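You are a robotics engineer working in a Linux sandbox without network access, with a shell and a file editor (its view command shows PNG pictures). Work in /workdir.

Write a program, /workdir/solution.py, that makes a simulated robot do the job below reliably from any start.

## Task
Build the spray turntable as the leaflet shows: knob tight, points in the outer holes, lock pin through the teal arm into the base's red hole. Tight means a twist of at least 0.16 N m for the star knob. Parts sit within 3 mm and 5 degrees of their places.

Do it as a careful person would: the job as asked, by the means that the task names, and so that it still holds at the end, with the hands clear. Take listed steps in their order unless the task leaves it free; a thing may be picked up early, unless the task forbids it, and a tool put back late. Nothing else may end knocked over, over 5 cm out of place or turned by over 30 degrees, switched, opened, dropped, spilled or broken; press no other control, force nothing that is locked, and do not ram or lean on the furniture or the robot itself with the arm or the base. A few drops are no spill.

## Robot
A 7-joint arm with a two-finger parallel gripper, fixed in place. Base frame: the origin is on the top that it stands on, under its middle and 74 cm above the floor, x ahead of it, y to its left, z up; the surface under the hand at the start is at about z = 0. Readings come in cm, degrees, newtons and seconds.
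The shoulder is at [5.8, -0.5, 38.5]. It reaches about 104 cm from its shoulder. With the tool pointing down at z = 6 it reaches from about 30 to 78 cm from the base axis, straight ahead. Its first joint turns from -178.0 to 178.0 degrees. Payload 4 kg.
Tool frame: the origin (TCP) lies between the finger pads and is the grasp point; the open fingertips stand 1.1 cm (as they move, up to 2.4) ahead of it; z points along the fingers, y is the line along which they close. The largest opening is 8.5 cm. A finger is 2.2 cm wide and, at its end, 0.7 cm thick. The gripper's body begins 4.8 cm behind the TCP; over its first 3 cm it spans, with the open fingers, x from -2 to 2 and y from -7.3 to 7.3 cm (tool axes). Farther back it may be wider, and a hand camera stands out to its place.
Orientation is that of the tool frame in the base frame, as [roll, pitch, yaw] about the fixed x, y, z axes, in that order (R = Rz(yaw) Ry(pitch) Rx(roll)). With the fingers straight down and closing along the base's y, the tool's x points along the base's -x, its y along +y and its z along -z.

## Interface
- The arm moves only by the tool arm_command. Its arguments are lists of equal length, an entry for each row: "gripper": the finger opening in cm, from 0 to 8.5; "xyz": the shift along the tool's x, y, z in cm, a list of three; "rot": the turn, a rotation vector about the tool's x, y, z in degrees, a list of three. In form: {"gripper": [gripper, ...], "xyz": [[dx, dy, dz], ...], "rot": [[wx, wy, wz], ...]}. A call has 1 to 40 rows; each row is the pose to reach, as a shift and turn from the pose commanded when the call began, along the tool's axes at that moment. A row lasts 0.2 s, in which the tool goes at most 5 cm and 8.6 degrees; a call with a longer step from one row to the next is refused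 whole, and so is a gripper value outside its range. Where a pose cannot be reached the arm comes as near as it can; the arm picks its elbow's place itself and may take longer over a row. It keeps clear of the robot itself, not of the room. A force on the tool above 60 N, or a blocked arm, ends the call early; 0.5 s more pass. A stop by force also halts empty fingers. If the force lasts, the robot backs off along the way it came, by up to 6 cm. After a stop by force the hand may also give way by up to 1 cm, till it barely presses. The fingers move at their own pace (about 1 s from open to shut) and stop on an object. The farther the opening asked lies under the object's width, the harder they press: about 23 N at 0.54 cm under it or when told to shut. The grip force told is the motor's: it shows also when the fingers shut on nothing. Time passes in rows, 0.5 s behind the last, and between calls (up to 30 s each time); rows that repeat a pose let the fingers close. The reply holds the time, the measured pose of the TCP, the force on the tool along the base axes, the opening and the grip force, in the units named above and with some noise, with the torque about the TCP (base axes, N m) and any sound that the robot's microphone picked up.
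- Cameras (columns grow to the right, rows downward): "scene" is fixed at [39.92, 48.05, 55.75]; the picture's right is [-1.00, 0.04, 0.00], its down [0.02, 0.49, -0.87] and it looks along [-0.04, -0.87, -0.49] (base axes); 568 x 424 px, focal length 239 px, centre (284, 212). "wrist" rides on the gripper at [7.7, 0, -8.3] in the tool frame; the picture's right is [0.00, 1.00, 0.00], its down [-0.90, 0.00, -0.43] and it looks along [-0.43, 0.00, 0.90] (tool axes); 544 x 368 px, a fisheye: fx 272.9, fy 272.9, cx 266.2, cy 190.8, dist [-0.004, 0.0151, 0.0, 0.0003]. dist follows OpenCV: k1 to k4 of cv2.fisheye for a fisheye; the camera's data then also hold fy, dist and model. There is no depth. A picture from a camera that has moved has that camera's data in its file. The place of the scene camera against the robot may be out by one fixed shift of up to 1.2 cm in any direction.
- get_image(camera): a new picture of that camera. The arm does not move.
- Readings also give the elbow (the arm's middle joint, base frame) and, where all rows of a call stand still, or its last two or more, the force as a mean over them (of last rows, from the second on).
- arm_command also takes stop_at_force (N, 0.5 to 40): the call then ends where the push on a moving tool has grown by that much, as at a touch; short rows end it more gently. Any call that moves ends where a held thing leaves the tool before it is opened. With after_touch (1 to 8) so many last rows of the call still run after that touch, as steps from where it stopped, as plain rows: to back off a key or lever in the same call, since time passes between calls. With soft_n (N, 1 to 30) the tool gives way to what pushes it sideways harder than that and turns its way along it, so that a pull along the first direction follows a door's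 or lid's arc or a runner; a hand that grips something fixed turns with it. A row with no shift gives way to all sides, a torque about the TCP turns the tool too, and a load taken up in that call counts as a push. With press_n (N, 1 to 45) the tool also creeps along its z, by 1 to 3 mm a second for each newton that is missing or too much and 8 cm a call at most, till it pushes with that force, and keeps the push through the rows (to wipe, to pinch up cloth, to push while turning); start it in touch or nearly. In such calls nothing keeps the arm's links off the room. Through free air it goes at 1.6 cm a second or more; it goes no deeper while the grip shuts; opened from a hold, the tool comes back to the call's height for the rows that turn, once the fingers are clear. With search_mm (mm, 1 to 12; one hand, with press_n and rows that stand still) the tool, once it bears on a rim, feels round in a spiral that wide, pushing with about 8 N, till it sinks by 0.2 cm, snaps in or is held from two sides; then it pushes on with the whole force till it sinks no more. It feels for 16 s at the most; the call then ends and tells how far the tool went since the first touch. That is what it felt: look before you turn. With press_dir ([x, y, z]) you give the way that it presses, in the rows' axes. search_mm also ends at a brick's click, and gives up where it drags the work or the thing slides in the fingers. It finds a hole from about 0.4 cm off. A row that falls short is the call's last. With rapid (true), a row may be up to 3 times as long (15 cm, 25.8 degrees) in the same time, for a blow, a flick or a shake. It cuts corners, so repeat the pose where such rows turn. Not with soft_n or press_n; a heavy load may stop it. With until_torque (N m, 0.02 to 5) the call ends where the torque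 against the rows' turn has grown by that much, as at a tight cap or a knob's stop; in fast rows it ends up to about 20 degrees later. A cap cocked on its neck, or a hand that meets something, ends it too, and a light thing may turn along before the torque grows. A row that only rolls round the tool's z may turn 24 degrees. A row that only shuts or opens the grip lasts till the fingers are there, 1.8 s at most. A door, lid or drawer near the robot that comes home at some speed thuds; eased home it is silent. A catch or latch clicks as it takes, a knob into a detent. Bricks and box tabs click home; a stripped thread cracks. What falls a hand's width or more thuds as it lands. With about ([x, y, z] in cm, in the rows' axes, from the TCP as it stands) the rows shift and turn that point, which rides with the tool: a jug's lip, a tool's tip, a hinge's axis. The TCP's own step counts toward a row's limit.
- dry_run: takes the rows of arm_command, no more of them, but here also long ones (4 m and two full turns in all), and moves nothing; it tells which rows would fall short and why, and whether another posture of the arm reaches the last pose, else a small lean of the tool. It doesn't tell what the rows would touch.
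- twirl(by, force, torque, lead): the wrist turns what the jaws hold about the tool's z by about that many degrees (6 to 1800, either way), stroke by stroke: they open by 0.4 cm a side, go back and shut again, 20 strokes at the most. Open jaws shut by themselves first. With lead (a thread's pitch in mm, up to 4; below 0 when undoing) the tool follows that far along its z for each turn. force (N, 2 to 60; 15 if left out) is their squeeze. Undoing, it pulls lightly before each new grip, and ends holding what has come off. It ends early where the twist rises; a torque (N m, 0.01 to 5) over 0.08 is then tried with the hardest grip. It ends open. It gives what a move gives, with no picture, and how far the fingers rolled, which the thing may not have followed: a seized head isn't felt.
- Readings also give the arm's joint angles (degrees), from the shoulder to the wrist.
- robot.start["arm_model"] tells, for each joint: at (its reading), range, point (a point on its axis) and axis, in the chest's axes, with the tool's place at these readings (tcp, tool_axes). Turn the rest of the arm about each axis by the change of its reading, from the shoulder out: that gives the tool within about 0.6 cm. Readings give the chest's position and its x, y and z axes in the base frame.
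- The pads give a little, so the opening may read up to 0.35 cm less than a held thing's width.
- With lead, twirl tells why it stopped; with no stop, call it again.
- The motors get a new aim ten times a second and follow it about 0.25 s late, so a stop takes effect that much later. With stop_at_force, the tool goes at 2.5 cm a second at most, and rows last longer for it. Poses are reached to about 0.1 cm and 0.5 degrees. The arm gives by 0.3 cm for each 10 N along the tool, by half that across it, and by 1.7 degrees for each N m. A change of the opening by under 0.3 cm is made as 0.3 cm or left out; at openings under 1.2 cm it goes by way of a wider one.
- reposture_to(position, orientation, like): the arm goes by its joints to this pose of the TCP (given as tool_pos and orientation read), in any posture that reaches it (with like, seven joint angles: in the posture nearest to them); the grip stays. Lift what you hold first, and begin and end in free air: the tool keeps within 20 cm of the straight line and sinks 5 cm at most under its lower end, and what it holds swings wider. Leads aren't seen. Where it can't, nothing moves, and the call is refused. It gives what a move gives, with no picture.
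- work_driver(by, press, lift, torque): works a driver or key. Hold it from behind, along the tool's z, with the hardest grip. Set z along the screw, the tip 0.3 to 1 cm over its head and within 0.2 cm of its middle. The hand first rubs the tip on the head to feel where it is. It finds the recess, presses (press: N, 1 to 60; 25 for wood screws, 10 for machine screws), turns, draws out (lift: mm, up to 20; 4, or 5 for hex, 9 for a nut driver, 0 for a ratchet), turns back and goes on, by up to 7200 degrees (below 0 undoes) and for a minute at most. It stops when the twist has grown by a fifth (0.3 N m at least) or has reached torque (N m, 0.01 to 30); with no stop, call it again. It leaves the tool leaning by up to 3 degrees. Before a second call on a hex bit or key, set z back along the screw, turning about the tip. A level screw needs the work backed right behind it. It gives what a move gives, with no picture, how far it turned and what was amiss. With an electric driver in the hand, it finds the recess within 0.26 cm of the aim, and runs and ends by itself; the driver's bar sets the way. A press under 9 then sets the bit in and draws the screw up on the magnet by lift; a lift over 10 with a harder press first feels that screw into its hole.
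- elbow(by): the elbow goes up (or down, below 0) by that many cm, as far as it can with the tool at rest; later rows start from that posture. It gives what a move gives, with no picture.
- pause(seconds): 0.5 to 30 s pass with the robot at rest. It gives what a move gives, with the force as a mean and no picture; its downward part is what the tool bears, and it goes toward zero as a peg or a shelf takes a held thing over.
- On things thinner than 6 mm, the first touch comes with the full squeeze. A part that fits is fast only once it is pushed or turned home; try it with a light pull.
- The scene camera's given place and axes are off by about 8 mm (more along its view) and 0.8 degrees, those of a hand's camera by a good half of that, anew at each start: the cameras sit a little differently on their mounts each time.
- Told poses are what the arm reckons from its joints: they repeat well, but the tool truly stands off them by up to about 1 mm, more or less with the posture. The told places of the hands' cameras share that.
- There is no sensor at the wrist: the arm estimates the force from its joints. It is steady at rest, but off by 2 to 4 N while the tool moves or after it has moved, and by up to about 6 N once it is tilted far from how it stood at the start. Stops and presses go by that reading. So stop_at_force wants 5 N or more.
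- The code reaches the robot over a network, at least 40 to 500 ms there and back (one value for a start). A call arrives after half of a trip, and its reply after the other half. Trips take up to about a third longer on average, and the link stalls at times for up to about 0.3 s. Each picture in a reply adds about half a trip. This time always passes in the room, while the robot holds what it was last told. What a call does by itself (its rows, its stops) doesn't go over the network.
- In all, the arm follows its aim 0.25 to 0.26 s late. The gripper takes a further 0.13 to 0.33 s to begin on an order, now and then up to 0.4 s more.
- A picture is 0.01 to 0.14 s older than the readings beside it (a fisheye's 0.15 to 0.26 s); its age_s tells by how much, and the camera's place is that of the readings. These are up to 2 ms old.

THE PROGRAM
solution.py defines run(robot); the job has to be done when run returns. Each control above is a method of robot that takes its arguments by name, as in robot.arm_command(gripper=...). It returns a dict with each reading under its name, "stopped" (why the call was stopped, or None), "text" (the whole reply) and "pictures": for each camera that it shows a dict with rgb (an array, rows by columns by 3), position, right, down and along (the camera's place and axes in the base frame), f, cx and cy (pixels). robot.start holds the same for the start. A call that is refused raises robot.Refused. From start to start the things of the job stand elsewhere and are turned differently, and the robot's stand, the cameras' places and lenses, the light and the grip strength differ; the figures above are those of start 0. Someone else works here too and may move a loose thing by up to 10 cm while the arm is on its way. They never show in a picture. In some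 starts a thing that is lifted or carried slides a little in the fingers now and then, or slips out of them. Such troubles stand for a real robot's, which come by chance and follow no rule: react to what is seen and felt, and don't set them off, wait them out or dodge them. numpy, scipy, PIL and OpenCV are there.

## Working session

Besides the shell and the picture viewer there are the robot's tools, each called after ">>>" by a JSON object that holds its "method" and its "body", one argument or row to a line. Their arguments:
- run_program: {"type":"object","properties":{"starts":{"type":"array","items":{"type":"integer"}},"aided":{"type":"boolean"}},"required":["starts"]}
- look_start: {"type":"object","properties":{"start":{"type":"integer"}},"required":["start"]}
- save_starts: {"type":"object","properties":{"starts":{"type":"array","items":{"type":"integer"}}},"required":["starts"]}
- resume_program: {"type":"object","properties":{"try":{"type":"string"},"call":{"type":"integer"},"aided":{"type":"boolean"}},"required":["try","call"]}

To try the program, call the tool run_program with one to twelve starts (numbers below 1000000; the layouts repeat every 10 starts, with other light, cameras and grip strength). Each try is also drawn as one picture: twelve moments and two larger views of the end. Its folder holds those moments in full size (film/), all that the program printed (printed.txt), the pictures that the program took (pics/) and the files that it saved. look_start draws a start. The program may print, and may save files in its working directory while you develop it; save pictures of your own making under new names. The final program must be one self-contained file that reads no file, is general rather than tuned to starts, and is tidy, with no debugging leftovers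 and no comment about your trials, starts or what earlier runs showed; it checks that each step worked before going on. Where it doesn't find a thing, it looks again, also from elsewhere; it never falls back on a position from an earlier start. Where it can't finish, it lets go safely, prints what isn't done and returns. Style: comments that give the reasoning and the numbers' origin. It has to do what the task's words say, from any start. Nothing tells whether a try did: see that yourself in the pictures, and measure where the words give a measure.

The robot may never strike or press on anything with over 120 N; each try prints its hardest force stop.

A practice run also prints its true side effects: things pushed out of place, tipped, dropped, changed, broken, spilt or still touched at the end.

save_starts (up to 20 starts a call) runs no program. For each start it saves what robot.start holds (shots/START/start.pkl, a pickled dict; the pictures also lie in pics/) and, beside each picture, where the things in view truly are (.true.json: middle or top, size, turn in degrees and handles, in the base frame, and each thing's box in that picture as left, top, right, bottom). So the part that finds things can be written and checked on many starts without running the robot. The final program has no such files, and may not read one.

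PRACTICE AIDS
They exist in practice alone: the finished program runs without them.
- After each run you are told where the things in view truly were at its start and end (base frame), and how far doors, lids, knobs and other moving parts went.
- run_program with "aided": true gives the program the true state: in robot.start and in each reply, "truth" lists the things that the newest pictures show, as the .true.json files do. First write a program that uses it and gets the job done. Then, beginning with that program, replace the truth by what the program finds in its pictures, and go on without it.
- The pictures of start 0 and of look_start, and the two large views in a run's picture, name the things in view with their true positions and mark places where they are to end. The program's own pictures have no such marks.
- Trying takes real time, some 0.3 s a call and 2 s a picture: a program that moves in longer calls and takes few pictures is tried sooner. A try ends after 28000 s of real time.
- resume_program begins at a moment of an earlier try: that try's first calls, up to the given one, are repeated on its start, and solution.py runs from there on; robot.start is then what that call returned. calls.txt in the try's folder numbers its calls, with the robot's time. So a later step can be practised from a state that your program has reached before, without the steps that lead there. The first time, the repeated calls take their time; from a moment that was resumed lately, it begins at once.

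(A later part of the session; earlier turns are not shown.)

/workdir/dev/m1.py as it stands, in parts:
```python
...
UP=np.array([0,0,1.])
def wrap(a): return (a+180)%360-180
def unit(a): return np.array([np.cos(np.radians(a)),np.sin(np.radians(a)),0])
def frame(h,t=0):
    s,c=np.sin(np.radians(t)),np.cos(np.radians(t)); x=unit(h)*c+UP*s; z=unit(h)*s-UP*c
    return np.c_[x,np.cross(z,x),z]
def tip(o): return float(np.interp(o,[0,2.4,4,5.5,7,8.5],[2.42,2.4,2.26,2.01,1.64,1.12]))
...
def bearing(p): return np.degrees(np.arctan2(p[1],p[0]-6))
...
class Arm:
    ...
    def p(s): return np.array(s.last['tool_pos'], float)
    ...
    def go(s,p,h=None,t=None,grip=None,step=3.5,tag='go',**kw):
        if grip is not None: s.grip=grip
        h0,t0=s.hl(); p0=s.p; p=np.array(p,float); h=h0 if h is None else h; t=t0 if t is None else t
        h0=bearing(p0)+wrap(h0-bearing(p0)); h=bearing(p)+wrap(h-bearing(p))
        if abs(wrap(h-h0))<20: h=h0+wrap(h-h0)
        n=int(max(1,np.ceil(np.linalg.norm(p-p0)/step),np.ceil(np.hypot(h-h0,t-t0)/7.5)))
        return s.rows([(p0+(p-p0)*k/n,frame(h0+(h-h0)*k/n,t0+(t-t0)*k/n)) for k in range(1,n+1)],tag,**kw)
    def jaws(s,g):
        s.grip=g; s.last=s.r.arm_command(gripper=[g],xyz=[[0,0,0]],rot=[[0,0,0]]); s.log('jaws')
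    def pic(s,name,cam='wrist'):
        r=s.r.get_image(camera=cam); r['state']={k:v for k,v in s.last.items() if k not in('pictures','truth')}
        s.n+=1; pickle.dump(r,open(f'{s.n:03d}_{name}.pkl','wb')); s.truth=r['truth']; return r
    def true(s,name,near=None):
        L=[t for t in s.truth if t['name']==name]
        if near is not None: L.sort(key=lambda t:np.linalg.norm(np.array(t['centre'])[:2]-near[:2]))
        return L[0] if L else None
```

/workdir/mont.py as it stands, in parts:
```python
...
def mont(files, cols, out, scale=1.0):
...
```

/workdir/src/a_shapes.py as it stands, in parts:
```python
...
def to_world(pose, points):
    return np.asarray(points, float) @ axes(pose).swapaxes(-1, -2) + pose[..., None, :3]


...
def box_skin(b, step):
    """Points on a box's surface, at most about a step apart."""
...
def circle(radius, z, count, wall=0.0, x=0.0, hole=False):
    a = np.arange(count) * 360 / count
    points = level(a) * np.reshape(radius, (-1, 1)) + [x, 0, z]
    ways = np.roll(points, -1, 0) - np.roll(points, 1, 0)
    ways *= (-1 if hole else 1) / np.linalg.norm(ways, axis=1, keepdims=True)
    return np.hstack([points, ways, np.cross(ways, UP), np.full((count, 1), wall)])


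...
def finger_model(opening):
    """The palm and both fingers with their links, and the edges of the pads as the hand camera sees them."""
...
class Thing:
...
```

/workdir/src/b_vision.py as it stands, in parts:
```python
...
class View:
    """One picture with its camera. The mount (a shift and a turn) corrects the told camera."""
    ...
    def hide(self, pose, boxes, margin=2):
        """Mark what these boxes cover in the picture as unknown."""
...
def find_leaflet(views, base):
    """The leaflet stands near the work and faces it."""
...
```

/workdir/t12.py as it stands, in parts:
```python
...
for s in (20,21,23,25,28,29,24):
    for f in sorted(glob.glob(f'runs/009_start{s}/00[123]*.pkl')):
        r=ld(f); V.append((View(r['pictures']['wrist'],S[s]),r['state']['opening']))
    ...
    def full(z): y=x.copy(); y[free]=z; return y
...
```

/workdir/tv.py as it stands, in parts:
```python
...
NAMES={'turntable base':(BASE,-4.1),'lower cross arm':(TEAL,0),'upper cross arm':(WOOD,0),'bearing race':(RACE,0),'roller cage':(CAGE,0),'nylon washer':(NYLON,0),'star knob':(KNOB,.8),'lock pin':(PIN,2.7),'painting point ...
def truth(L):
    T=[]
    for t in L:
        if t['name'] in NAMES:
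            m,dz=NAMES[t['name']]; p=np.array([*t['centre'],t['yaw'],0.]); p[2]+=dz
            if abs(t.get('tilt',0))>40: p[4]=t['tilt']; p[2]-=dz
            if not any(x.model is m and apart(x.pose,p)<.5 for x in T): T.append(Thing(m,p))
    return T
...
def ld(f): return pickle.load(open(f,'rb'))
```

View /workdir/start0/pics/000_scene.png

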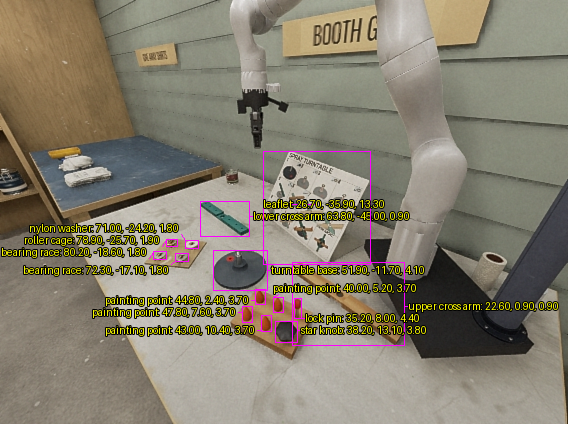

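```bash
cd /workdir && cat dev/e6.py; cat t14.py; cat t15.py; ls runs/008_start0 runs/009_start21; cat mont.py
```

```text
def run(robot):
    a=Arm(robot); a.grip=0; a.n=100; T={'turntable base': [{'centre': [51.9, -11.7, 4.1], 'yaw': -46.0}], 'bearing race': [{'centre': [80.2, -18.6, 1.8], 'yaw': 170.0}, {'centre': [72.3, -17.1, 1.8], 'yaw': 170.0}], 'roller cage': [{'centre': [78.9, -25.7, 1.9], 'yaw': 170.0}], 'lower cross arm': [{'centre': [63.8, -45.0, 0.9], 'yaw': 131.0}], 'upper cross arm': [{'centre': [22.6, 0.9, 0.9], 'yaw': 132.0}], 'nylon washer': [{'centre': [71.0, -24.2, 1.8], 'yaw': 170.0}], 'lock pin': [{'centre': [35.2, 8.0, 4.4], 'yaw': 150.0}], 'painting point': [{'centre': [47.8, 7.6, 3.7], 'yaw': 150.0}, {'centre': [44.8, 2.4, 3.7], 'yaw': 150.0}, {'centre': [43.0, 10.4, 3.7], 'yaw': 150.0}, {'centre': [40.0, 5.2, 3.7], 'yaw': 150.0}], 'star knob': [{'centre': [38.2, 13.1, 3.8], 'yaw': 150.0}], 'leaflet': [{'centre': [26.7, -35.9, 13.3], 'yaw': 123.0}]}
    B=np.array(T['turntable base'][0]['centre']); B[2]=0; byaw=T['turntable base'][0]['yaw']; pb=bearing(B)
    def show(name,near):
        t=a.true(name,near)
        if t: print('   true',name,t['centre'],t['yaw'],t['tilt'],'in tool',a.R.T@(np.array(t['centre'])-a.p))
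        return np.array(t['centre']) if t else None
    def pick(name,G,h,t,g,op):
        R=frame(h,t); p=G-R@g
        a.go([*a.p[:2],max(a.p[2],13)]); a.go([p[0],p[1],13],h,t,grip=op); a.go(p+UP*5,h,t); a.pic(name+'_look'); show(name,G)
        a.go(p,h,t,stop_at_force=12,tag='down'); a.jaws(0); a.pic(name+'_grip'); show(name,G)
        a.go(p+UP*2.5,tag='lift'); 
    def put(name,G,h,t,g,entry,op,centre_off):
        R=frame(h,t); p=G-R@g
        a.go([*a.p[:2],max(p[2]+entry+1,13.5)]); a.go([p[0],p[1],max(p[2]+entry+1,13.5)],h,t); a.go(p+UP*entry,h,t); a.pic(name+'_over'); show(name,G)
        a.go(p,h,t,step=0.5,stop_at_force=7,tag='insert'); 
        if a.p[2]>p[2]+0.25:
            a.last=robot.arm_command(gripper=[0]*5,xyz=[[0,0,0]]*5,rot=[[0,0,0]]*5,press_n=8,search_mm=3,press_dir=(a.R.T@-UP).tolist()); a.log('search')
            if a.p[2]>p[2]+0.1: a.go([*a.p[:2],p[2]],step=0.5,stop_at_force=7,tag='insert2')
        a.pic(name+'_in'); show(name,G)
        if op: a.jaws(op); a.go(a.p+UP*6); a.pic(name+'_done'); show(name,G)
    def ring(name,k,zb,th,w,depth):
        o=T[name][k]; G=np.array(o['centre']); ph=bearing(G); best=None
        for off in (0,14,-14,27,-27):
            for hh in (o['yaw']+90+off,o['yaw']-90+off):
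                for t in np.arange(0,35,2.):
                    if reach(G+UP*7,frame(hh,t))<71.5 and abs(wrap(hh-ph))<130:
                        c=t+abs(off)*.1+abs(wrap(hh-ph))*.02
                        if best is None or c<best[0]: best=(c,hh,t)
                        break
        _,h,t=best; print('ring',name,h,t); gx=-0.4*min(1,t/15); s,c=np.sin(np.radians(t)),np.cos(np.radians(t))
        gz=tip(w)-(depth+th/2-(1.1+gx)*s)/c; g=np.array([gx,0,gz])
        pick(name,G,h,t,g,w+1.2)
        zz=zb+th/2+depth+0.08
        put(name,B+UP*zz,pb+(100 if t>10 else 0)*np.sign(wrap(h-ph)),t,g,8.6-zz,w+0.8,0)
    def bar(name,yaw,out):
        o=T[name][0]; C=np.array(o['centre']); best=None
        for hh in (o['yaw'],o['yaw']+180):
            for t in np.arange(-30,31,2.):
                G=C-unit(hh)*4
                if 26<reach(G+UP*2,frame(hh,t))<71 and 26<reach(G+UP*11,frame(hh,t))<71 and abs(wrap(hh-bearing(G)))<145:
                    c=abs(t)+abs(wrap(hh-bearing(G)))*.02
                    if best is None or c<best[0]: best=(c,hh,t,G)
        _,h,t,G=best; print('bar',h,t); s,c=np.sin(np.radians(t)),np.cos(np.radians(t))
        g=np.array([0,0,tip(4)-(0.7-1.1*abs(s))/c])
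        pick(name,G,h,t,g,5.4)
        a.go(a.p+out)
        hh=min((yaw,yaw+180),key=lambda v:abs(wrap(v-pb)))
        put(name,B-unit(hh)*4+UP*5.3,hh,t,g,4.2,5.2,0)

    a.truth=robot.start['truth']; a.log('start')
    p=a.p; a.go([51.9,-11.7,p[2]],pb+125,0)
    a.go([51.9,-11.7,10.5],step=.3,stop_at_force=6,tag='touch'); a.pic('knob_touch'); show('star knob',B)
    def roll(by,rate=22.,sink=0,**kw):
        n=int(np.ceil(abs(by)/rate))
        a.last=robot.arm_command(gripper=[a.grip]*n,xyz=[[0,0,sink*k/n] for k in range(1,n+1)],rot=[[0,0,by*k/n] for k in range(1,n+1)],**kw); a.truth=a.last['truth']; a.log('roll %g'%by)
    t0=time.time()
    for k in range(7):
        roll(250,sink=0.125*250/360+0.02,until_torque=0.3)
        a.jaws(5.5); roll(-250); a.jaws(0)
        if k in (0,6): a.pic('k'); show('star knob',B); show('turntable base',B)
    print('real',time.time()-t0)
    a.last=robot.twirl(by=900,force=15,torque=0.25,lead=1.25); a.log('twirl'); print('real',time.time()-t0); a.pic('k'); show('star knob',B); show('turntable base',B); show('lower cross arm',B)
    a.grip=5.5; a.go(a.p,pb,0); a.jaws(0); a.pic('k'); show('star knob',B)
    for k in range(12):
        roll(0.4 if k<6 else 2); 
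        if k%3==2: a.pic('k'); show('star knob',B); show('turntable base',B)
    a.jaws(5.5); a.go(a.p+UP*6); a.pic('knob_done'); show('lower cross arm',B); show('turntable base',B)
    byaw=a.true('turntable base')['yaw']
    a.go(B+unit(byaw)*5.5+UP*13,byaw+90,-20); a.pic('redview')
    o=T['lock pin'][0]; G=np.array(o['centre']); G[2]=7.1; g=np.array([0,0,tip(1.8)-1.0]); hb=o['yaw']+180
    a.go([*a.p[:2],15],None,0)
    pick('lock pin',G,hb,0,g,3.2); a.go([*a.p[:2],19.5]); H=B+unit(byaw)*5.5; a.go(H+UP*19.5,byaw+90,0); a.pic('pinhigh')
    put('lock pin',H+UP*7.4,byaw+90,0,g,6.2,2.8,0)
    a.go(B+unit(byaw)*5.5+UP*13,byaw+90,-20); a.pic('redview'); a.go([*a.p[:2],15],None,0)
    for k,o in enumerate(T['painting point']):
        G=np.array(o['centre']); G[2]=3.0; g=np.array([0,0,tip(2.4)-0.45]); t=(0,0,-15,0)[k]
        if t: g=np.array([0,0,tip(2.4)-0.25])
        a.go([*a.p[:2],15]); a.go([*G[:2],15],hb,t)
        pick('painting point',G,hb,t,g,3.6); a.go([*a.p[:2],15])
        H=B+unit(byaw+90*k)*15; a.go(H+UP*15,bearing(H),t); a.pic('pointhigh')
        put('painting point',H+UP*6.9+unit(0)*(0,0.1,0,0.2)[k],bearing(H),t,g,2.0,3.4,0)
    a.go(B+UP*25,pb,20); a.pic('end')
exec(open('tv.py').read())
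M=ld('v/mounts.pkl'); ims=[]
for s in range(20,30):
    D=f'runs/009_start{s}/'; st=ld(D+'000_start.pkl'); R=[ld(f) for f in sorted(glob.glob(D+'00[123]*.pkl'))]
    TT=st['truth']+sum([ld(f)['truth'] for f in glob.glob(D+'00*.pkl')],[]); T=truth(TT); B=[t for t in T if t.model is BASE][0]
    V=[View(r['pictures']['wrist'],M[s]) for r in R]
    for v,r in zip(V,R): v.hide(v.hand,finger_model(r['state']['opening']).boxes); v.hide(np.zeros(5),STAND.boxes[1:])
    sc,lp=find_leaflet(V,B.pose); K=[Thing(STAND,np.zeros(5)),Thing(LEAFLET,lp),B]
    for v in V: v.hide(lp,LEAFLET.boxes[:-1],0)
    t0=time.time(); out=[]
    for m in (BOARD,BLOCK,TEAL,WOOD,KNOB,PIN,POINT,POINT,POINT,POINT,CAGE,NYLON,RACE,RACE):
        ring=m in (CAGE,NYLON,RACE)
        F=search(m,V,K[3].pose if ring else B.pose,9 if ring else 65,K)
        if not F: out.append(m.name[-5:]+' NONE'); continue
        sc,p=F[0]; p,sh=fit(m,p,V,(.5,.5,0,5*bool(m.period or p[4]),0)); K.append(Thing(m,p))
        c=[t for t in T if t.model is m]; t=min(c,key=lambda t:apart(t.pose,p)) if c else None
        e=apart(t.pose,p) if t else -1; ea=(p[3]-t.pose[3]+m.period/2)%m.period-m.period/2 if m.period and t else 0
        out.append(f"{m.name[-5:]} {sc:.2f}/{F[1][0] if len(F)>1 else 0:.2f} s{sh:.2f} e{e:.2f}"+(f' a{ea:.1f}' if m.period else '')+(f' dz{p[2]-t.pose[2]:.1f} t{p[4]:.0f}' if t and abs(p[2]-t.pose[2])>.15 else ''))
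    print(s,round(time.time()-t0,1),' | '.join(out))
exec(open('tv.py').read())
M=ld('v/mounts.pkl'); ims=[]
import collections; E=collections.defaultdict(list)
for s in range(20,30):
    D=f'runs/009_start{s}/'; T=truth(sum([ld(f)['truth'] for f in glob.glob(D+'00*.pkl')],[]))
    H=[t for t in T if t.model in (BOARD,BLOCK)]
    for f,ms in (('004',(RACE,NYLON,CAGE)),('005',(RACE,NYLON,CAGE)),('006',(KNOB,PIN,POINT)),('007',(POINT,KNOB,PIN))):
        r=ld(glob.glob(D+f+'*.pkl')[0]); v=View(r['pictures']['wrist'],M[s]); v.hide(v.hand,finger_model(r['state']['opening']).boxes); dr=[]
        for t in T:
            if t.model not in ms or not v.pixels(t.pose[None,:3])[2][0] or apart(t.pose,v.place)>14: continue
            out=[]
            for m in (ms if f<'006' else [t.model]):
                for sc,p in search(m,[v],t.pose,1.5,H)[:4]:
                    p,sh=fit(m,p,[v],(.5,.5,0,8*bool(m.period or p[4]),0),H if m is PIN else ()); out.append((sc+sh,sc,sh,m,p))
            out.sort(key=lambda o:-o[0])
            if not out: print(s,f,t.model.name,'none'); continue
            _,sc,sh,m,p=out[0]; dr.append((m,p)); e=to_local(v.hand*[1,1,1,1,0],p[:3])-to_local(v.hand*[1,1,1,1,0],t.pose[:3])
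            alt=[o for o in out if o[3] is not m or abs(o[4][2]-p[2])>.1]
            mg=out[0][0]-alt[0][0] if alt else 1
            if m is not t.model or abs(e[2])>.15 or mg<.12 or np.linalg.norm(e)>.25: print(s,f,t.model.name,'->',m.name,round(sc,2),round(sh,2),e,p[4],'margin',round(mg,2))
            else: E[m.name].append([*e[:2],sc,sh,mg])
        if s in (21,27) : ims.append(draw(v,dr,S=3)[300:1000,450:1250])
for k,a in E.items(): a=np.array(a); print(k,len(a),'mean',a.mean(0),'sd',a.std(0)[:2],'min',a.min(0)[2:])
mont(ims,4,'v/a.png',.55)
runs/008_start0:
101_knob_touch.pkl
102_k.pkl
103_k.pkl
104_k.pkl
105_k.pkl
106_k.pkl
107_k.pkl
108_k.pkl
109_k.pkl
110_knob_done.pkl
111_redview.pkl
112_lock pin_look.pkl
113_lock pin_grip.pkl
114_pinhigh.pkl
115_lock pin_over.pkl
116_lock pin_in.pkl
117_lock pin_done.pkl
118_redview.pkl
119_painting point_look.pkl
120_painting point_grip.pkl
121_pointhigh.pkl
122_painting point_over.pkl
123_painting point_in.pkl
124_painting point_done.pkl
125_painting point_look.pkl
126_painting point_grip.pkl
127_pointhigh.pkl
128_painting point_over.pkl
129_painting point_in.pkl
130_painting point_done.pkl
131_painting point_look.pkl
132_painting point_grip.pkl
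133_pointhigh.pkl
134_painting point_over.pkl
135_painting point_in.pkl
136_painting point_done.pkl
137_painting point_look.pkl
138_painting point_grip.pkl
139_pointhigh.pkl
140_painting point_over.pkl
141_painting point_in.pkl
142_painting point_done.pkl
143_end.pkl
calls.txt
film
film.png
pics
printed.txt
solution.py

runs/009_start21:
000_start.pkl
001_survey.pkl
002_survey.pkl
003_survey.pkl
004_race.pkl
005_nylon.pkl
006_knob.pkl
007_point.pkl
008_base.pkl
009_scene.pkl
calls.txt
film
film.png
pics
printed.txt
solution.py
import sys, cv2, numpy as np
def mont(files, cols, out, scale=1.0):
    ims=[cv2.imread(f) if isinstance(f,str) else f for f in files]
    ims=[cv2.resize(i,None,fx=scale,fy=scale,interpolation=cv2.INTER_CUBIC if scale>1 else cv2.INTER_AREA) for i in ims]
    h=max(i.shape[0] for i in ims); w=max(i.shape[1] for i in ims)
    rows=(len(ims)+cols-1)//cols
    M=np.zeros((rows*h,cols*w,3),np.uint8)
    for k,i in enumerate(ims):
        r,c=divmod(k,cols); M[r*h:r*h+i.shape[0],c*w:c*w+i.shape[1]]=i
    cv2.imwrite(out,M)
if __name__=='__main__':
    mont(sys.argv[4:],int(sys.argv[2]),sys.argv[1],float(sys.argv[3]))
```

```bash
cd /workdir && ls runs/006_start0 runs/007_start0 | grep pkl | tr '\n' ' '; cat > t16.py <<'E'
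exec(open('tv.py').read())
ims=[]
for f in sorted(glob.glob('runs/006_start0/*.pkl')+glob.glob('runs/007_start0/*.pkl')):
    if any(k in f for k in ('over','done')):
        r=ld(f); im=r['pictures']['wrist']['rgb'][...,::-1].copy(); cv2.putText(im,f.split('/')[-1][:-4],(5,15),0,.5,(0,255,255),1); ims.append(im)
print(len(ims)); mont(ims[:16],4,'v/a.png',.8)
E
python t16.py
```

```text
001_survey.pkl 002_bearing race_look.pkl 003_bearing race_grip.pkl 004_bearing race_over.pkl 005_bearing race_in.pkl 006_bearing race_done.pkl 007_roller cage_look.pkl 008_roller cage_grip.pkl 009_roller cage_over.pkl 010_roller cage_in.pkl 011_roller cage_done.pkl 012_bearing race_look.pkl 013_bearing race_grip.pkl 014_bearing race_over.pkl 015_bearing race_in.pkl 016_bearing race_done.pkl 017_lower cross arm_look.pkl 018_lower cross arm_grip.pkl 019_lower cross arm_over.pkl 020_lower cross arm_in.pkl 021_lower cross arm_done.pkl 101_upper cross arm_look.pkl 102_upper cross arm_grip.pkl 103_upper cross arm_over.pkl 104_upper cross arm_in.pkl 105_upper cross arm_done.pkl 106_nylon washer_look.pkl 107_nylon washer_grip.pkl 108_nylon washer_over.pkl 109_nylon washer_in.pkl 110_nylon washer_done.pkl 111_star knob_look.pkl 112_star knob_grip.pkl 113_knob_over.pkl 114_knob_touch.pkl 115_knob_tw.pkl 116_knob_tw.pkl 117_knob_tw.pkl 118_knob_done.pkl 119_lock pin_look.pkl 120_lock pin_grip.pkl 121_lock pin_over.pkl 122_lock pin_in.pkl 123_lock pin_done.pkl 124_painting point_look.pkl 125_painting point_grip.pkl 126_painting point_over.pkl 127_painting point_in.pkl 128_painting point_done.pkl 129_painting point_look.pkl 130_painting point_grip.pkl 131_painting point_over.pkl 132_painting point_in.pkl 133_painting point_done.pkl 134_painting point_look.pkl 135_painting point_grip.pkl 136_painting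 point_over.pkl 137_painting point_in.pkl 138_painting point_done.pkl 139_painting point_look.pkl 140_painting point_grip.pkl 141_painting point_over.pkl 142_painting point_in.pkl 143_painting point_done.pkl 144_end.pkl 24
```

View /workdir/v/a.png

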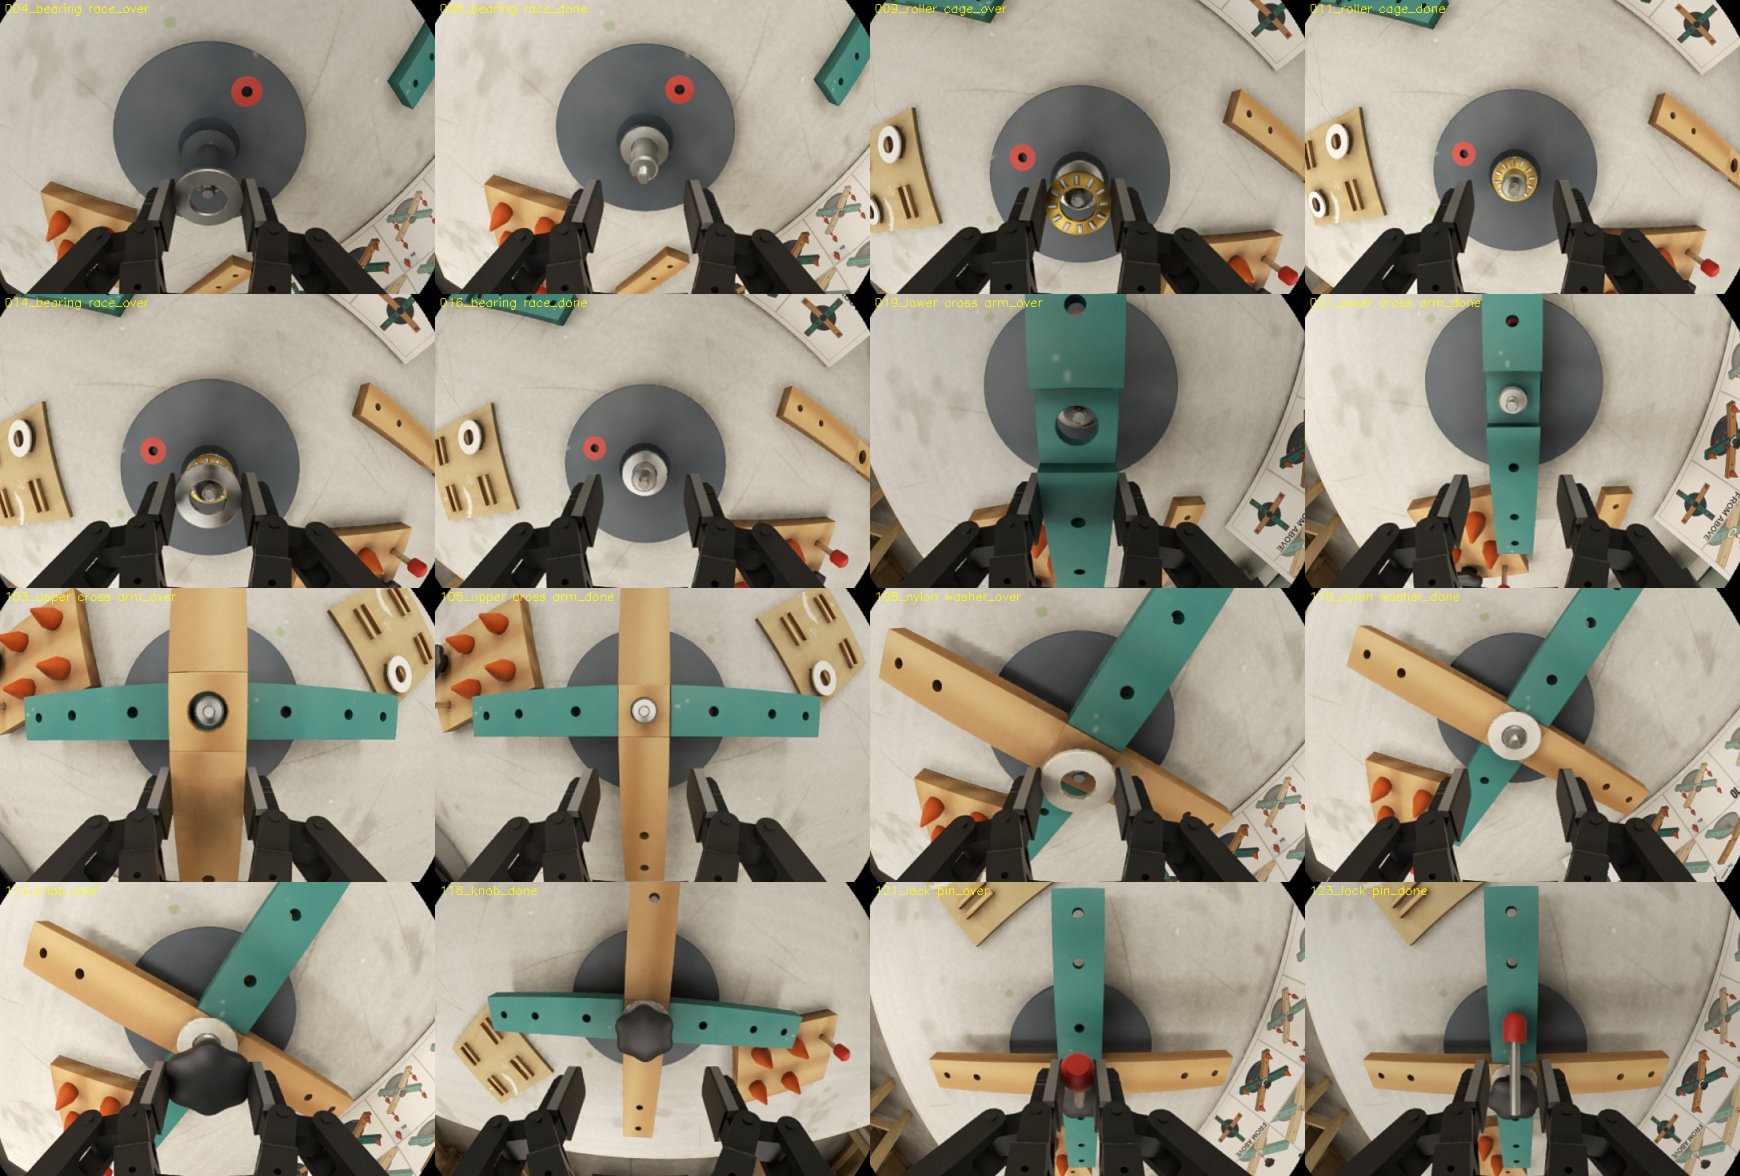

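```bash
cd /workdir && cat > t17.py <<'E'
exec(open('tv.py').read())
import json
def layout(s):
    D=f'runs/009_start{s}/'; TT=sum([ld(f)['truth'] for f in sorted(glob.glob(D+'00*.pkl'))],[]); T=truth(TT)
    L=[t for t in TT if t['name']=='leaflet'][0]; p=np.array([*L['centre'][:2],0,L['yaw'],0.]); 
    return T,L,TT
if __name__=='__main__':
  ims=[]; LY={}
  M=ld('v/mounts.pkl')
  for s in range(20,30):
    T,L,TT=layout(s); B=[t for t in T if t.model is BASE][0]
    R=[ld(f) for f in sorted(glob.glob(f'runs/009_start{s}/00[123]*.pkl'))]
    V=[View(r['pictures']['wrist'],M[s]) for r in R]
    for v,r in zip(V,R): v.hide(v.hand,finger_model(r['state']['opening']).boxes); v.hide(np.zeros(5),STAND.boxes[1:])
    sc,lp=find_leaflet(V,B.pose); T+= [Thing(STAND,np.zeros(5)),Thing(LEAFLET,lp)]
    LY[s-20]=[(t.model.name,t.pose) for t in T]
    im=np.full((480,420,3),255,np.uint8); f=lambda P:np.int32(np.c_[P[:,0]*3.5+80,240-P[:,1]*3.5])
    for t in T:
        for b in t.model.boxes:
            P=to_world(t.pose,box_skin(b,max(b[3:6])/3)); cv2.polylines(im,[cv2.convexHull(f(P))],True,{TEAL:(150,150,0),WOOD:(0,120,200),POINT:(0,80,255),PIN:(0,0,255),CAGE:(0,200,200)}.get(t.model,(60,60,60)),1)
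    cv2.circle(im,tuple(f(B.pose[None])[0]),int(17*3.5),(200,200,200),1); cv2.circle(im,tuple(f(to_world(B.pose,[[5.5,0,0]]))[0]),4,(0,0,255),-1)
    for r in (24,72): cv2.circle(im,(101,240),int(r*3.5),(200,255,200),1)
    cv2.putText(im,str(s-20),(5,20),0,.7,(0,0,0),2); ims.append(im)
    print(s,sorted(set(t['name'] for t in TT)-set(NAMES)),len(T))
  pickle.dump(LY,open('v/layouts.pkl','wb')); mont(ims,5,'v/a.png',.9)
E
python t17.py
```

```text
20 ['leaflet'] 17
21 ['leaflet'] 17
22 ['leaflet'] 17
23 ['leaflet', 'sage sample pot'] 17
24 ['leaflet'] 17
25 ['leaflet'] 17
26 ['leaflet'] 17
27 ['leaflet'] 17
28 ['leaflet'] 17
29 ['leaflet'] 17
```

View /workdir/v/a.png

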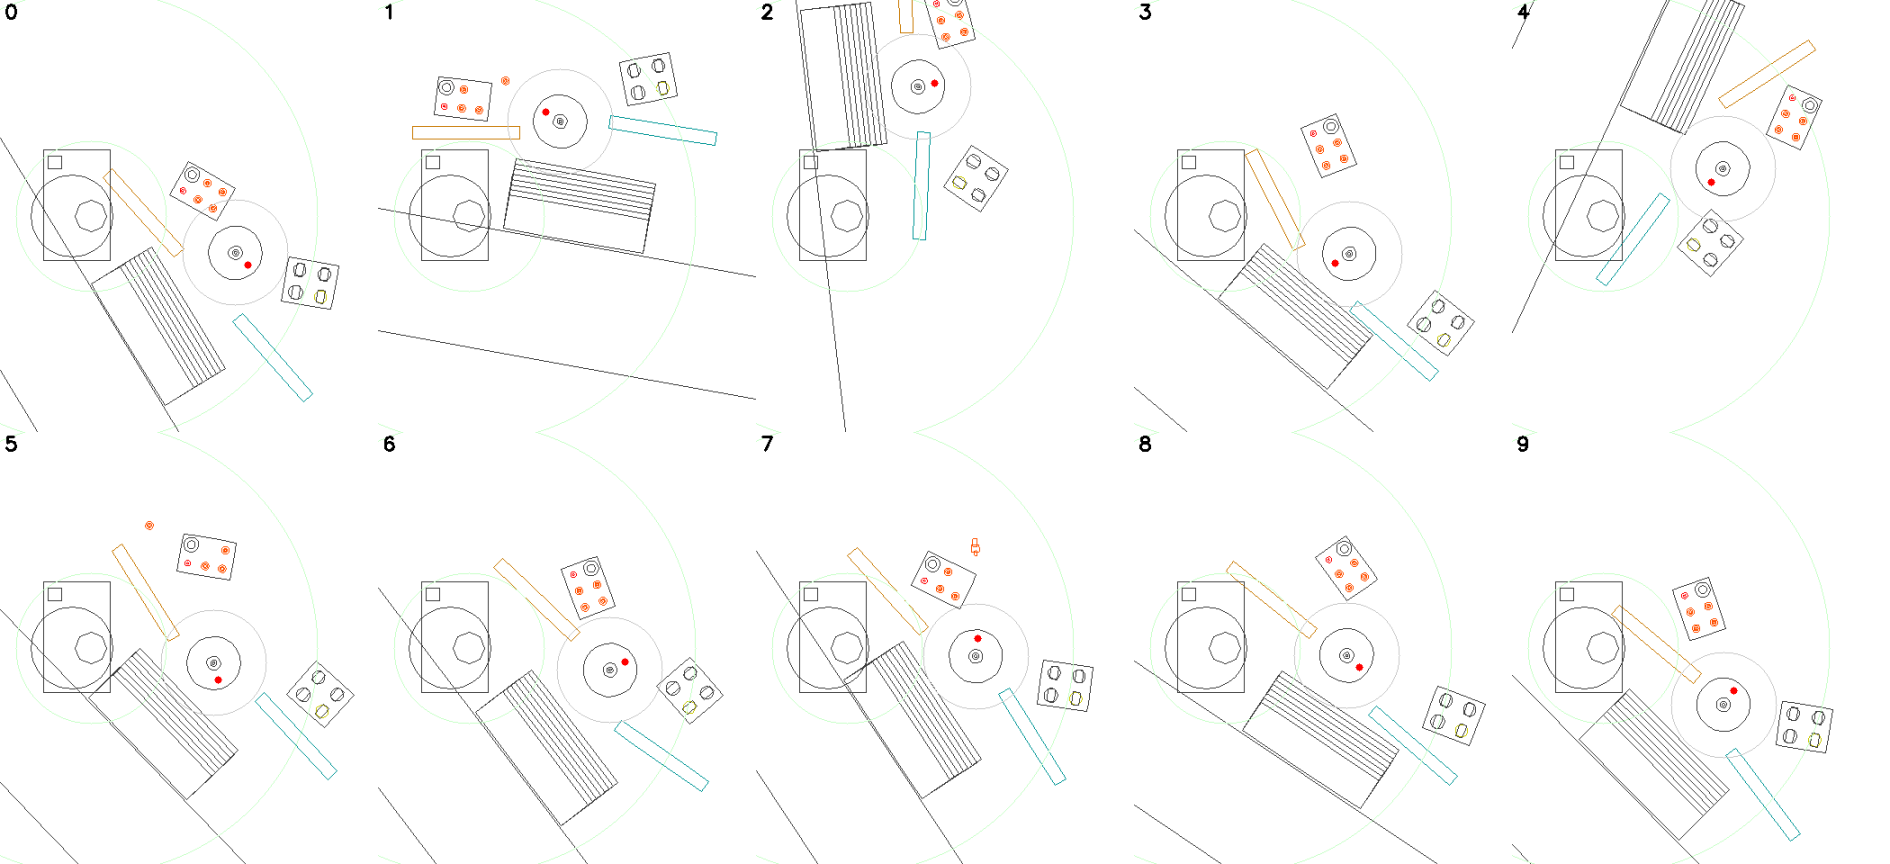

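```bash
cd /workdir && grep -h -i -A6 "dry" runs/*/printed.txt | cut -c1-400 | head -30; python - <<'E'
exec(open('tv.py').read())
for s in range(20,30):
    TT=sum([ld(f)['truth'] for f in sorted(glob.glob(f'runs/009_start{s}/00*.pkl'))],[])
    print(s,{t['name'][:9]:t.get('tilt') for t in TT if t.get('tilt')},[t for t in TT if 'pot' in t['name']][:1])
print(ld('runs/009_start21/000_start.pkl')['arm_model'])
E
cat > dev/e8.py <<'E'
def run(robot):
    a=Arm(robot); T=a.T
    B=np.array(T['turntable base'][0]['centre']); B[2]=0; pb=bearing(B)
    R=a.R; a.rows([(a.p+UP*(max(36,a.p[2])-a.p[2])*k/4,R) for k in range(1,5)])
    def eul(h,t): return Rot.from_matrix(frame(h,t)).as_euler('xyz',degrees=True).tolist()
    a.last=robot.reposture_to(position=(B+UP*35).tolist(),orientation=eul(pb,10),like=[pb,25,0,90,0,65,0])
    for rows in ([[0,0,10],[60,0,10],[0,0,0]],[[0,0,10],[0,5,10]]):
        r=robot.dry_run(gripper=[8]*len(rows),xyz=rows,rot=[[0,0,0]]*len(rows)); print({k:v for k,v in r.items() if k not in('pictures','truth')})
    r=robot.dry_run(gripper=[8]*3,xyz=[[0,0,0]]*3,rot=[[0,0,80],[0,0,160],[0,0,220]]); print(r['text'])
    o=T['lower cross arm'][0]; C=np.array(o['centre']); h=min((o['yaw'],o['yaw']+180),key=lambda v:abs(wrap(v-bearing(C))))
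    for off in (7,10,13):
        G=C-unit(h)*off; G[2]=0.2+tip(4)
        a.go([*G[:2],15],h,0,grip=5.4); a.go(G+UP*2); a.go(G,stop_at_force=12); a.jaws(0); a.go(G+UP*6); a.last=robot.pause(seconds=3); a.pic('held')
        t=a.true('lower cross arm'); print(off,t['centre'],t['yaw'],t['tilt'])
        a.go(G+UP*.1,stop_at_force=8); a.jaws(5.4); a.go(G+UP*6); a.pic('down'); t=a.true('lower cross arm'); C=np.array(t['centre'])
E
cat dev/m1.py dev/e8.py > solution.py
```

```text
20 {} []
21 {} []
22 {} []
23 {} [{'name': 'sage sample pot', 'centre': [65.4, -78.9, 3.5], 'size': [7.2, 7.2, 7.0], 'yaw': 125.0, 'tilt': 0, 'foot_top_z': [0.0, 7.0]}]
24 {} []
25 {} []
26 {} []
27 {'painting ': 111} []
28 {} []
29 {} []
{'at': [-21.92, 41.72, -53.98, 88.63, 35.44, 67.98, 141.23], 'range': [[-175.0, 175.0], [-126.0, 126.0], [-175.0, 175.0], [2.0, 145.0], [-175.0, 175.0], [-117.0, 117.0], [-175.0, 175.0]], 'point': [[6.0, 0.0, -12.83], [5.8, -0.5, 0.0], [18.55, -6.32, 15.71], [31.32, -11.05, 31.75], [46.19, 1.53, 24.31], [53.84, 7.69, 20.36], [53.85, 7.73, 3.61]], 'axis': [[0.0, 0.0, 1.0], [0.3734, 0.9277, 0.0], [-0.6174, 0.2485, -0.7464], [-0.3404, 0.771, 0.5383], [-0.7237, -0.5803, 0.3734], [-0.6254, 0.7803, 0.0004], [-0.001, -0.0013, 1.0]], 'slides': [False, False, False, False, False, False, False], 'tcp': [53.86, 7.75, -10.59], 'tool_axes': [[-1.0, 0.0009, -0.001], [0.0009, 1.0, 0.0013], [0.001, 0.0013, -1.0]]}
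```

>>> {"method": "run_program", "body": {
  "starts": [21],
  "aided": true
}}

```text
start 21: the program ran to its end; ended at 69 s after 38 calls; force stops 0; side effects: none; picture: runs/010_start21/film.png
truly, at the start (base frame, cm): turntable base middle [35.0, 30.0, 4.1], turned 147.0 degrees; bearing race middle [66.2, 47.7, 1.8], turned -169.0 degrees; roller cage middle [67.6, 40.6, 1.9], turned -169.0 degrees; bearing race middle [58.4, 46.2, 1.8], turned -169.0 degrees; lower cross arm middle [67.6, 27.1, 0.9], turned 171.0 degrees; upper cross arm middle [5.0, 26.5, 0.9], turned -180.0 degrees; nylon washer middle [59.7, 39.1, 1.8], turned -169.0 degrees; lock pin middle [-1.8, 34.8, 4.4], turned 173.0 degrees; painting point middle [17.6, 42.9, 2.8], turned 73.0 degrees; painting point middle [9.2, 33.6, 3.7], turned 173.0 degrees; painting point middle [4.4, 40.1, 3.7], turned 173.0 degrees; painting point middle [3.7, 34.2, 3.7], turned 173.0 degrees; star knob middle [-1.1, 40.8, 3.8], turned 173.0 degrees; leaflet middle [41.4, 2.3, 13.3], turned 172.0 degrees
truly, at the end (base frame, cm): turntable base middle [35.0, 30.0, 4.1], turned 147.0 degrees; bearing race middle [66.2, 47.7, 1.8], turned -169.0 degrees; roller cage middle [67.6, 40.6, 1.9], turned -169.0 degrees; bearing race middle [58.4, 46.2, 1.8], turned -169.0 degrees; lower cross arm middle [67.9, 27.1, 0.9], turned 171.0 degrees; upper cross arm middle [5.0, 26.5, 0.9], turned -180.0 degrees; nylon washer middle [59.7, 39.1, 1.8], turned -169.0 degrees; lock pin middle [-1.8, 34.8, 4.4], turned 173.0 degrees; painting point middle [17.6, 42.9, 2.8], turned 73.0 degrees; painting point middle [9.2, 33.6, 3.7], turned 173.0 degrees; painting point middle [4.4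, 40.1, 3.7], turned 173.0 degrees; painting point middle [3.7, 34.2, 3.7], turned 173.0 degrees; star knob middle [-1.1, 40.8, 3.8], turned 173.0 degrees; bearing board middle [63.0, 43.4, 0.8], turned -169.0 degrees; leaflet middle [41.4, 2.3, 13.3], turned 172.0 degrees
30 jaws p[60.7  28.19  2.45] e F[0.0, -1.0, -1.0] M[0.07, 0.06, 0.09] o5.44 f0.0 j[ 28  67   3  67  -4  46 -34] ['mean force: [0.28, -0.51, -1.33]']
31 go p[60.6  28.11  8.48] e[-0.09 -0.09  0.02] F[-2.2, 0.2, -2.1] M[-0.02, -0.14, 0.03] o5.44 f0.1 j[ 28  61   3  68  -3  51 -34] 
33 go p[57.81 28.81 14.99] e[-0.01  0.15 -0.01] F[0.0, -0.9, -1.6] M[0.14, 0.16, 0.1] o5.44 f0.1 j[ 31  53   3  72  -3  55 -36] 
34 go p[57.92 28.67  4.54] e[0.1  0.01 0.08] F[-0.3, 0.0, -0.7] M[-0.03, 0.03, 0.01] o5.44 f0.1 j[ 30  62   3  73  -4  44 -35] 
36 go p[57.71 28.58  2.43] e[-0.11 -0.08 -0.03] F[-0.7, 0.4, -0.6] M[0.0, 0.0, 0.14] o5.44 f0.2 j[ 30  64   3  73  -4  42 -35] 
38 jaws p[57.71 28.63  2.46] e F[-0.3, -1.5, 1.0] M[0.35, 0.26, 0.18] o4.0 f25.9 j[ 30  64   3  73  -4  42 -35] ['mean force: [-0.69, -1.18, 0.41]']
39 go p[57.83 28.64  8.46] e[ 0.01 -0.02  0.  ] F[-1.0, -0.1, -3.0] M[0.03, 0.09, 0.11] o4.0 f26.1 j[ 30  58   3  73  -4  48 -35] 
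10 [67.8, 27.1, 6.8] 171.0 1
47 go p[57.89 28.67  2.5 ] e[ 0.07  0.01 -0.06] F[-0.8, -0.9, -1.5] M[0.18, -0.07, 0.08] o4.0 f26.1 j[ 30  64   3  73  -4  42 -35] 
49 jaws p[57.88 28.68  2.53] e F[-0.6, -0.5, 0.5] M[0.12, -0.02, 0.06] o5.47 f0.1 j[ 30  64   3  73  -4  42 -35] ['mean force: [-0.57, -0.58, -0.17]']
50 go p[57.83 28.64  8.44] e[ 0.01 -0.02 -0.02] F[-0.3, -0.8, -1.7] M[0.07, 0.04, -0.03] o5.47 f0.1 j[ 30  58   3  74  -4  48 -35] 
52 go p[55.07 29.16 15.04] e[0.01 0.03 0.04] F[-1.7, -0.4, -0.9] M[-0.01, -0.25, -0.04] o5.47 f0.0 j[ 32  50   4  78  -3  52 -37] 
53 go p[55.08 29.13  4.47] e[ 0.02 -0.    0.01] F[0.1, 0.4, -0.1] M[-0.03, 0.14, 0.08] o5.47 f0.1 j[ 32  60   3  79  -4  41 -37] 
55 go p[55.08 29.1   2.39] e[ 0.02 -0.03 -0.07] F[-0.1, -0.5, 0.0] M[0.09, 0.04, 0.18] o5.44 f0.0 j[ 32  63   3  78  -4  39 -37] 
57 jaws p[55.08 29.1   2.44] e F[-0.7, -0.6, 2.5] M[0.05, 0.28, 0.21] o4.0 f25.4 j[ 32  63   3  78  -4  39 -37] ['mean force: [-0.15, -0.45, 0.17]']
58 go p[54.97 29.2   8.4 ] e[-0.09  0.07 -0.06] F[0.7, -0.3, -1.8] M[0.0, 0.41, 0.0] o4.0 f25.7 j[ 32  56   3  79  -4  45 -37] 
13 [67.8, 27.2, 7.0] 171.0 0
66 go p[55.09 29.14  2.5 ] e[ 0.03  0.01 -0.06] F[-0.3, -0.4, -2.1] M[0.05, 0.27, 0.18] o4.0 f25.6 j[ 32  62   3  79  -4  39 -37] 
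67 jaws p[55.14 29.14  2.54] e F[-0.1, -0.3, 0.9] M[-0.07, 0.08, 0.13] o5.44 f0.0 j[ 32  62   3  78  -4  39 -37] ['mean force: [-0.01, -0.41, -0.52]']
68 go p[55.   29.1   8.43] e[-0.06 -0.03 -0.03] F[-0.5, 0.0, -0.1] M[-0.12, 0.13, 0.13] o5.44 f0.1 j[ 32  56   4  79  -4  44 -37]
```

```bash
cd /workdir && head -12 runs/010_start21/printed.txt | cut -c1-900; sed -n 13,30p runs/010_start21/printed.txt | cut -c1-200
```

```text
1  p[53.87  7.74 36.09] e[ 0.   -0.05  0.09] F[-0.4, -0.5, -1.3] M[-0.04, -0.02, 0.07] o8.53 f0.1 j[-23  37 -57  80  31  79 146] 
{'stopped': None, 'text': 'would fall short: row 2, 3 (row 2: joint 4 at its end (1 is at the shoulder); short by 27.6 cm and 0.0 degrees; another posture of the arm reaches the last pose)', 'would fall short': 'row 2, 3 (row 2: joint 4 at its end (1 is at the shoulder); short by 27.6 cm and 0.0 degrees; another posture of the arm reaches the last pose)'}
{'stopped': None, 'text': 'every row is in reach', 'every row is in reach': ''}
would fall short: row 3 (row 3: the arm would meet the robot's body; short by 0.0 cm and 30.0 degrees; another posture of the arm reaches the last pose)
14 go p[60.64 28.09 14.92] e[-0.05 -0.11 -0.08] F[-1.4, -0.1, -1.0] M[-0.12, -0.03, 0.05] o5.44 f0.1 j[ 28  56   3  66  -3  59 -34] 
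15 go p[60.86 28.19  4.51] e[ 0.17 -0.01  0.05] F[-1.2, -0.8, -0.1] M[0.13, -0.15, 0.02] o5.44 f0.0 j[ 28  65   3  66  -3  49 -34] 
17 go p[60.65 28.2   2.46] e[-0.04  0.    0.  ] F[-1.1, -0.1, 0.0] M[0.01, -0.14, 0.05] o5.44 f0.0 j[ 28  67   3  66  -4  47 -34] 
18 jaws p[60.63 28.23  2.46] e F[0.0, -1.4, -0.2] M[0.17, 0.14, 0.01] o4.0 f25.8 j[ 29  67   3  66  -3  47 -34] ['mean force: [-0.12, -0.29, 0.38]']
20 go p[60.76 28.18  8.52] e[ 0.07 -0.02  0.06] F[-0.5, 0.3, -2.1] M[0.03, 0.12, 0.03] o4.0 f25.7 j[ 28  61   3  67  -3  52 -34] 
7 [67.7, 27.0, 7.0] 171.0 0
28 go p[60.7  28.2   2.54] e[ 0.01  0.   -0.02] F[-0.3, -1.3, -2.9] M[0.12, 0.14, 0.14] o4.0 f25.8 j[ 28  67   3  67  -4  46 -34] 
30 jaws p[60.7  28.19  2.45] e F[0.0, -1.0, -1.0] M[0.07, 0.06, 0.09] o5.44 f0.0 j[ 28  67   3  67  -4  46 -34] ['mean force: [0.28, -0.51, -1.33]']
31 go p[60.6  28.11  8.48] e[-0.09 -0.09  0.02] F[-2.2, 0.2, -2.1] M[-0.02, -0.14, 0.03] o5.44 f0.1 j[ 28  61   3  68  -3  51 -34] 
33 go p[57.81 28.81 14.99] e[-0.01  0.15 -0.01] F[0.0, -0.9, -1.6] M[0.14, 0.16, 0.1] o5.44 f0.1 j[ 31  53   3  72  -3  55 -36] 
34 go p[57.92 28.67  4.54] e[0.1  0.01 0.08] F[-0.3, 0.0, -0.7] M[-0.03, 0.03, 0.01] o5.44 f0.1 j[ 30  62   3  73  -4  44 -35] 
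36 go p[57.71 28.58  2.43] e[-0.11 -0.08 -0.03] F[-0.7, 0.4, -0.6] M[0.0, 0.0, 0.14] o5.44 f0.2 j[ 30  64   3  73  -4  42 -35] 
38 jaws p[57.71 28.63  2.46] e F[-0.3, -1.5, 1.0] M[0.35, 0.26, 0.18] o4.0 f25.9 j[ 30  64   3  73  -4  42 -35] ['mean force: [-0.69, -1.18, 0.41]']
39 go p[57.83 28.64  8.46] e[ 0.01 -0.02  0.  ] F[-1.0, -0.1, -3.0] M[0.03, 0.09, 0.11] o4.0 f26.1 j[ 30  58   3  73  -4  48 -35] 
10 [67.8, 27.1, 6.8] 171.0 1
47 go p[57.89 28.67  2.5 ] e[ 0.07  0.01 -0.06] F[-0.8, -0.9, -1.5] M[0.18, -0.07, 0.08] o4.0 f26.1 j[ 30  64   3  73  -4  42 -35] 
49 jaws p[57.88 28.68  2.53] e F[-0.6, -0.5, 0.5] M[0.12, -0.02, 0.06] o5.47 f0.1 j[ 30  64   3  73  -4  42 -35] ['mean force: [-0.57, -0.58, -0.17]']
50 go p[57.83 28.64  8.44] e[ 0.01 -0.02 -0.02] F[-0.3, -0.8, -1.7] M[0.07, 0.04, -0.03] o5.47 f0.1 j[ 30  58   3  74  -4  48 -35] 
52 go p[55.07 29.16 15.04] e[0.01 0.03 0.04] F[-1.7, -0.4, -0.9] M[-0.01, -0.25, -0.04] o5.47 f0.0 j[ 32  50   4  78  -3  52 -37] 
53 go p[55.08 29.13  4.47] e[ 0.02 -0.    0.01] F[0.1, 0.4, -0.1] M[-0.03, 0.14, 0.08] o5.47 f0.1 j[ 32  60   3  79  -4  41 -37] 
55 go p[55.08 29.1   2.39] e[ 0.02 -0.03 -0.07] F[-0.1, -0.5, 0.0] M[0.09, 0.04, 0.18] o5.44 f0.0 j[ 32  63   3  78  -4  39 -37] 
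57 jaws p[55.08 29.1   2.44] e F[-0.7, -0.6, 2.5] M[0.05, 0.28, 0.21] o4.0 f25.4 j[ 32  63   3  78  -4  39 -37] ['mean force: [-0.15, -0.45, 0.17]']
58 go p[54.97 29.2   8.4 ] e[-0.09  0.07 -0.06] F[0.7, -0.3, -1.8] M[0.0, 0.41, 0.0] o4.0 f25.7 j[ 32  56   3  79  -4  45 -37] 
13 [67.8, 27.2, 7.0] 171.0 0
66 go p[55.09 29.14  2.5 ] e[ 0.03  0.01 -0.06] F[-0.3, -0.4, -2.1] M[0.05, 0.27, 0.18] o4.0 f25.6 j[ 32  62   3  79  -4  39 -37] 
67 jaws p[55.14 29.14  2.54] e F[-0.1, -0.3, 0.9] M[-0.07, 0.08, 0.13] o5.44 f0.0 j[ 32  62   3  78  -4  39 -37] ['mean force: [-0.01, -0.41, -0.52]']
```

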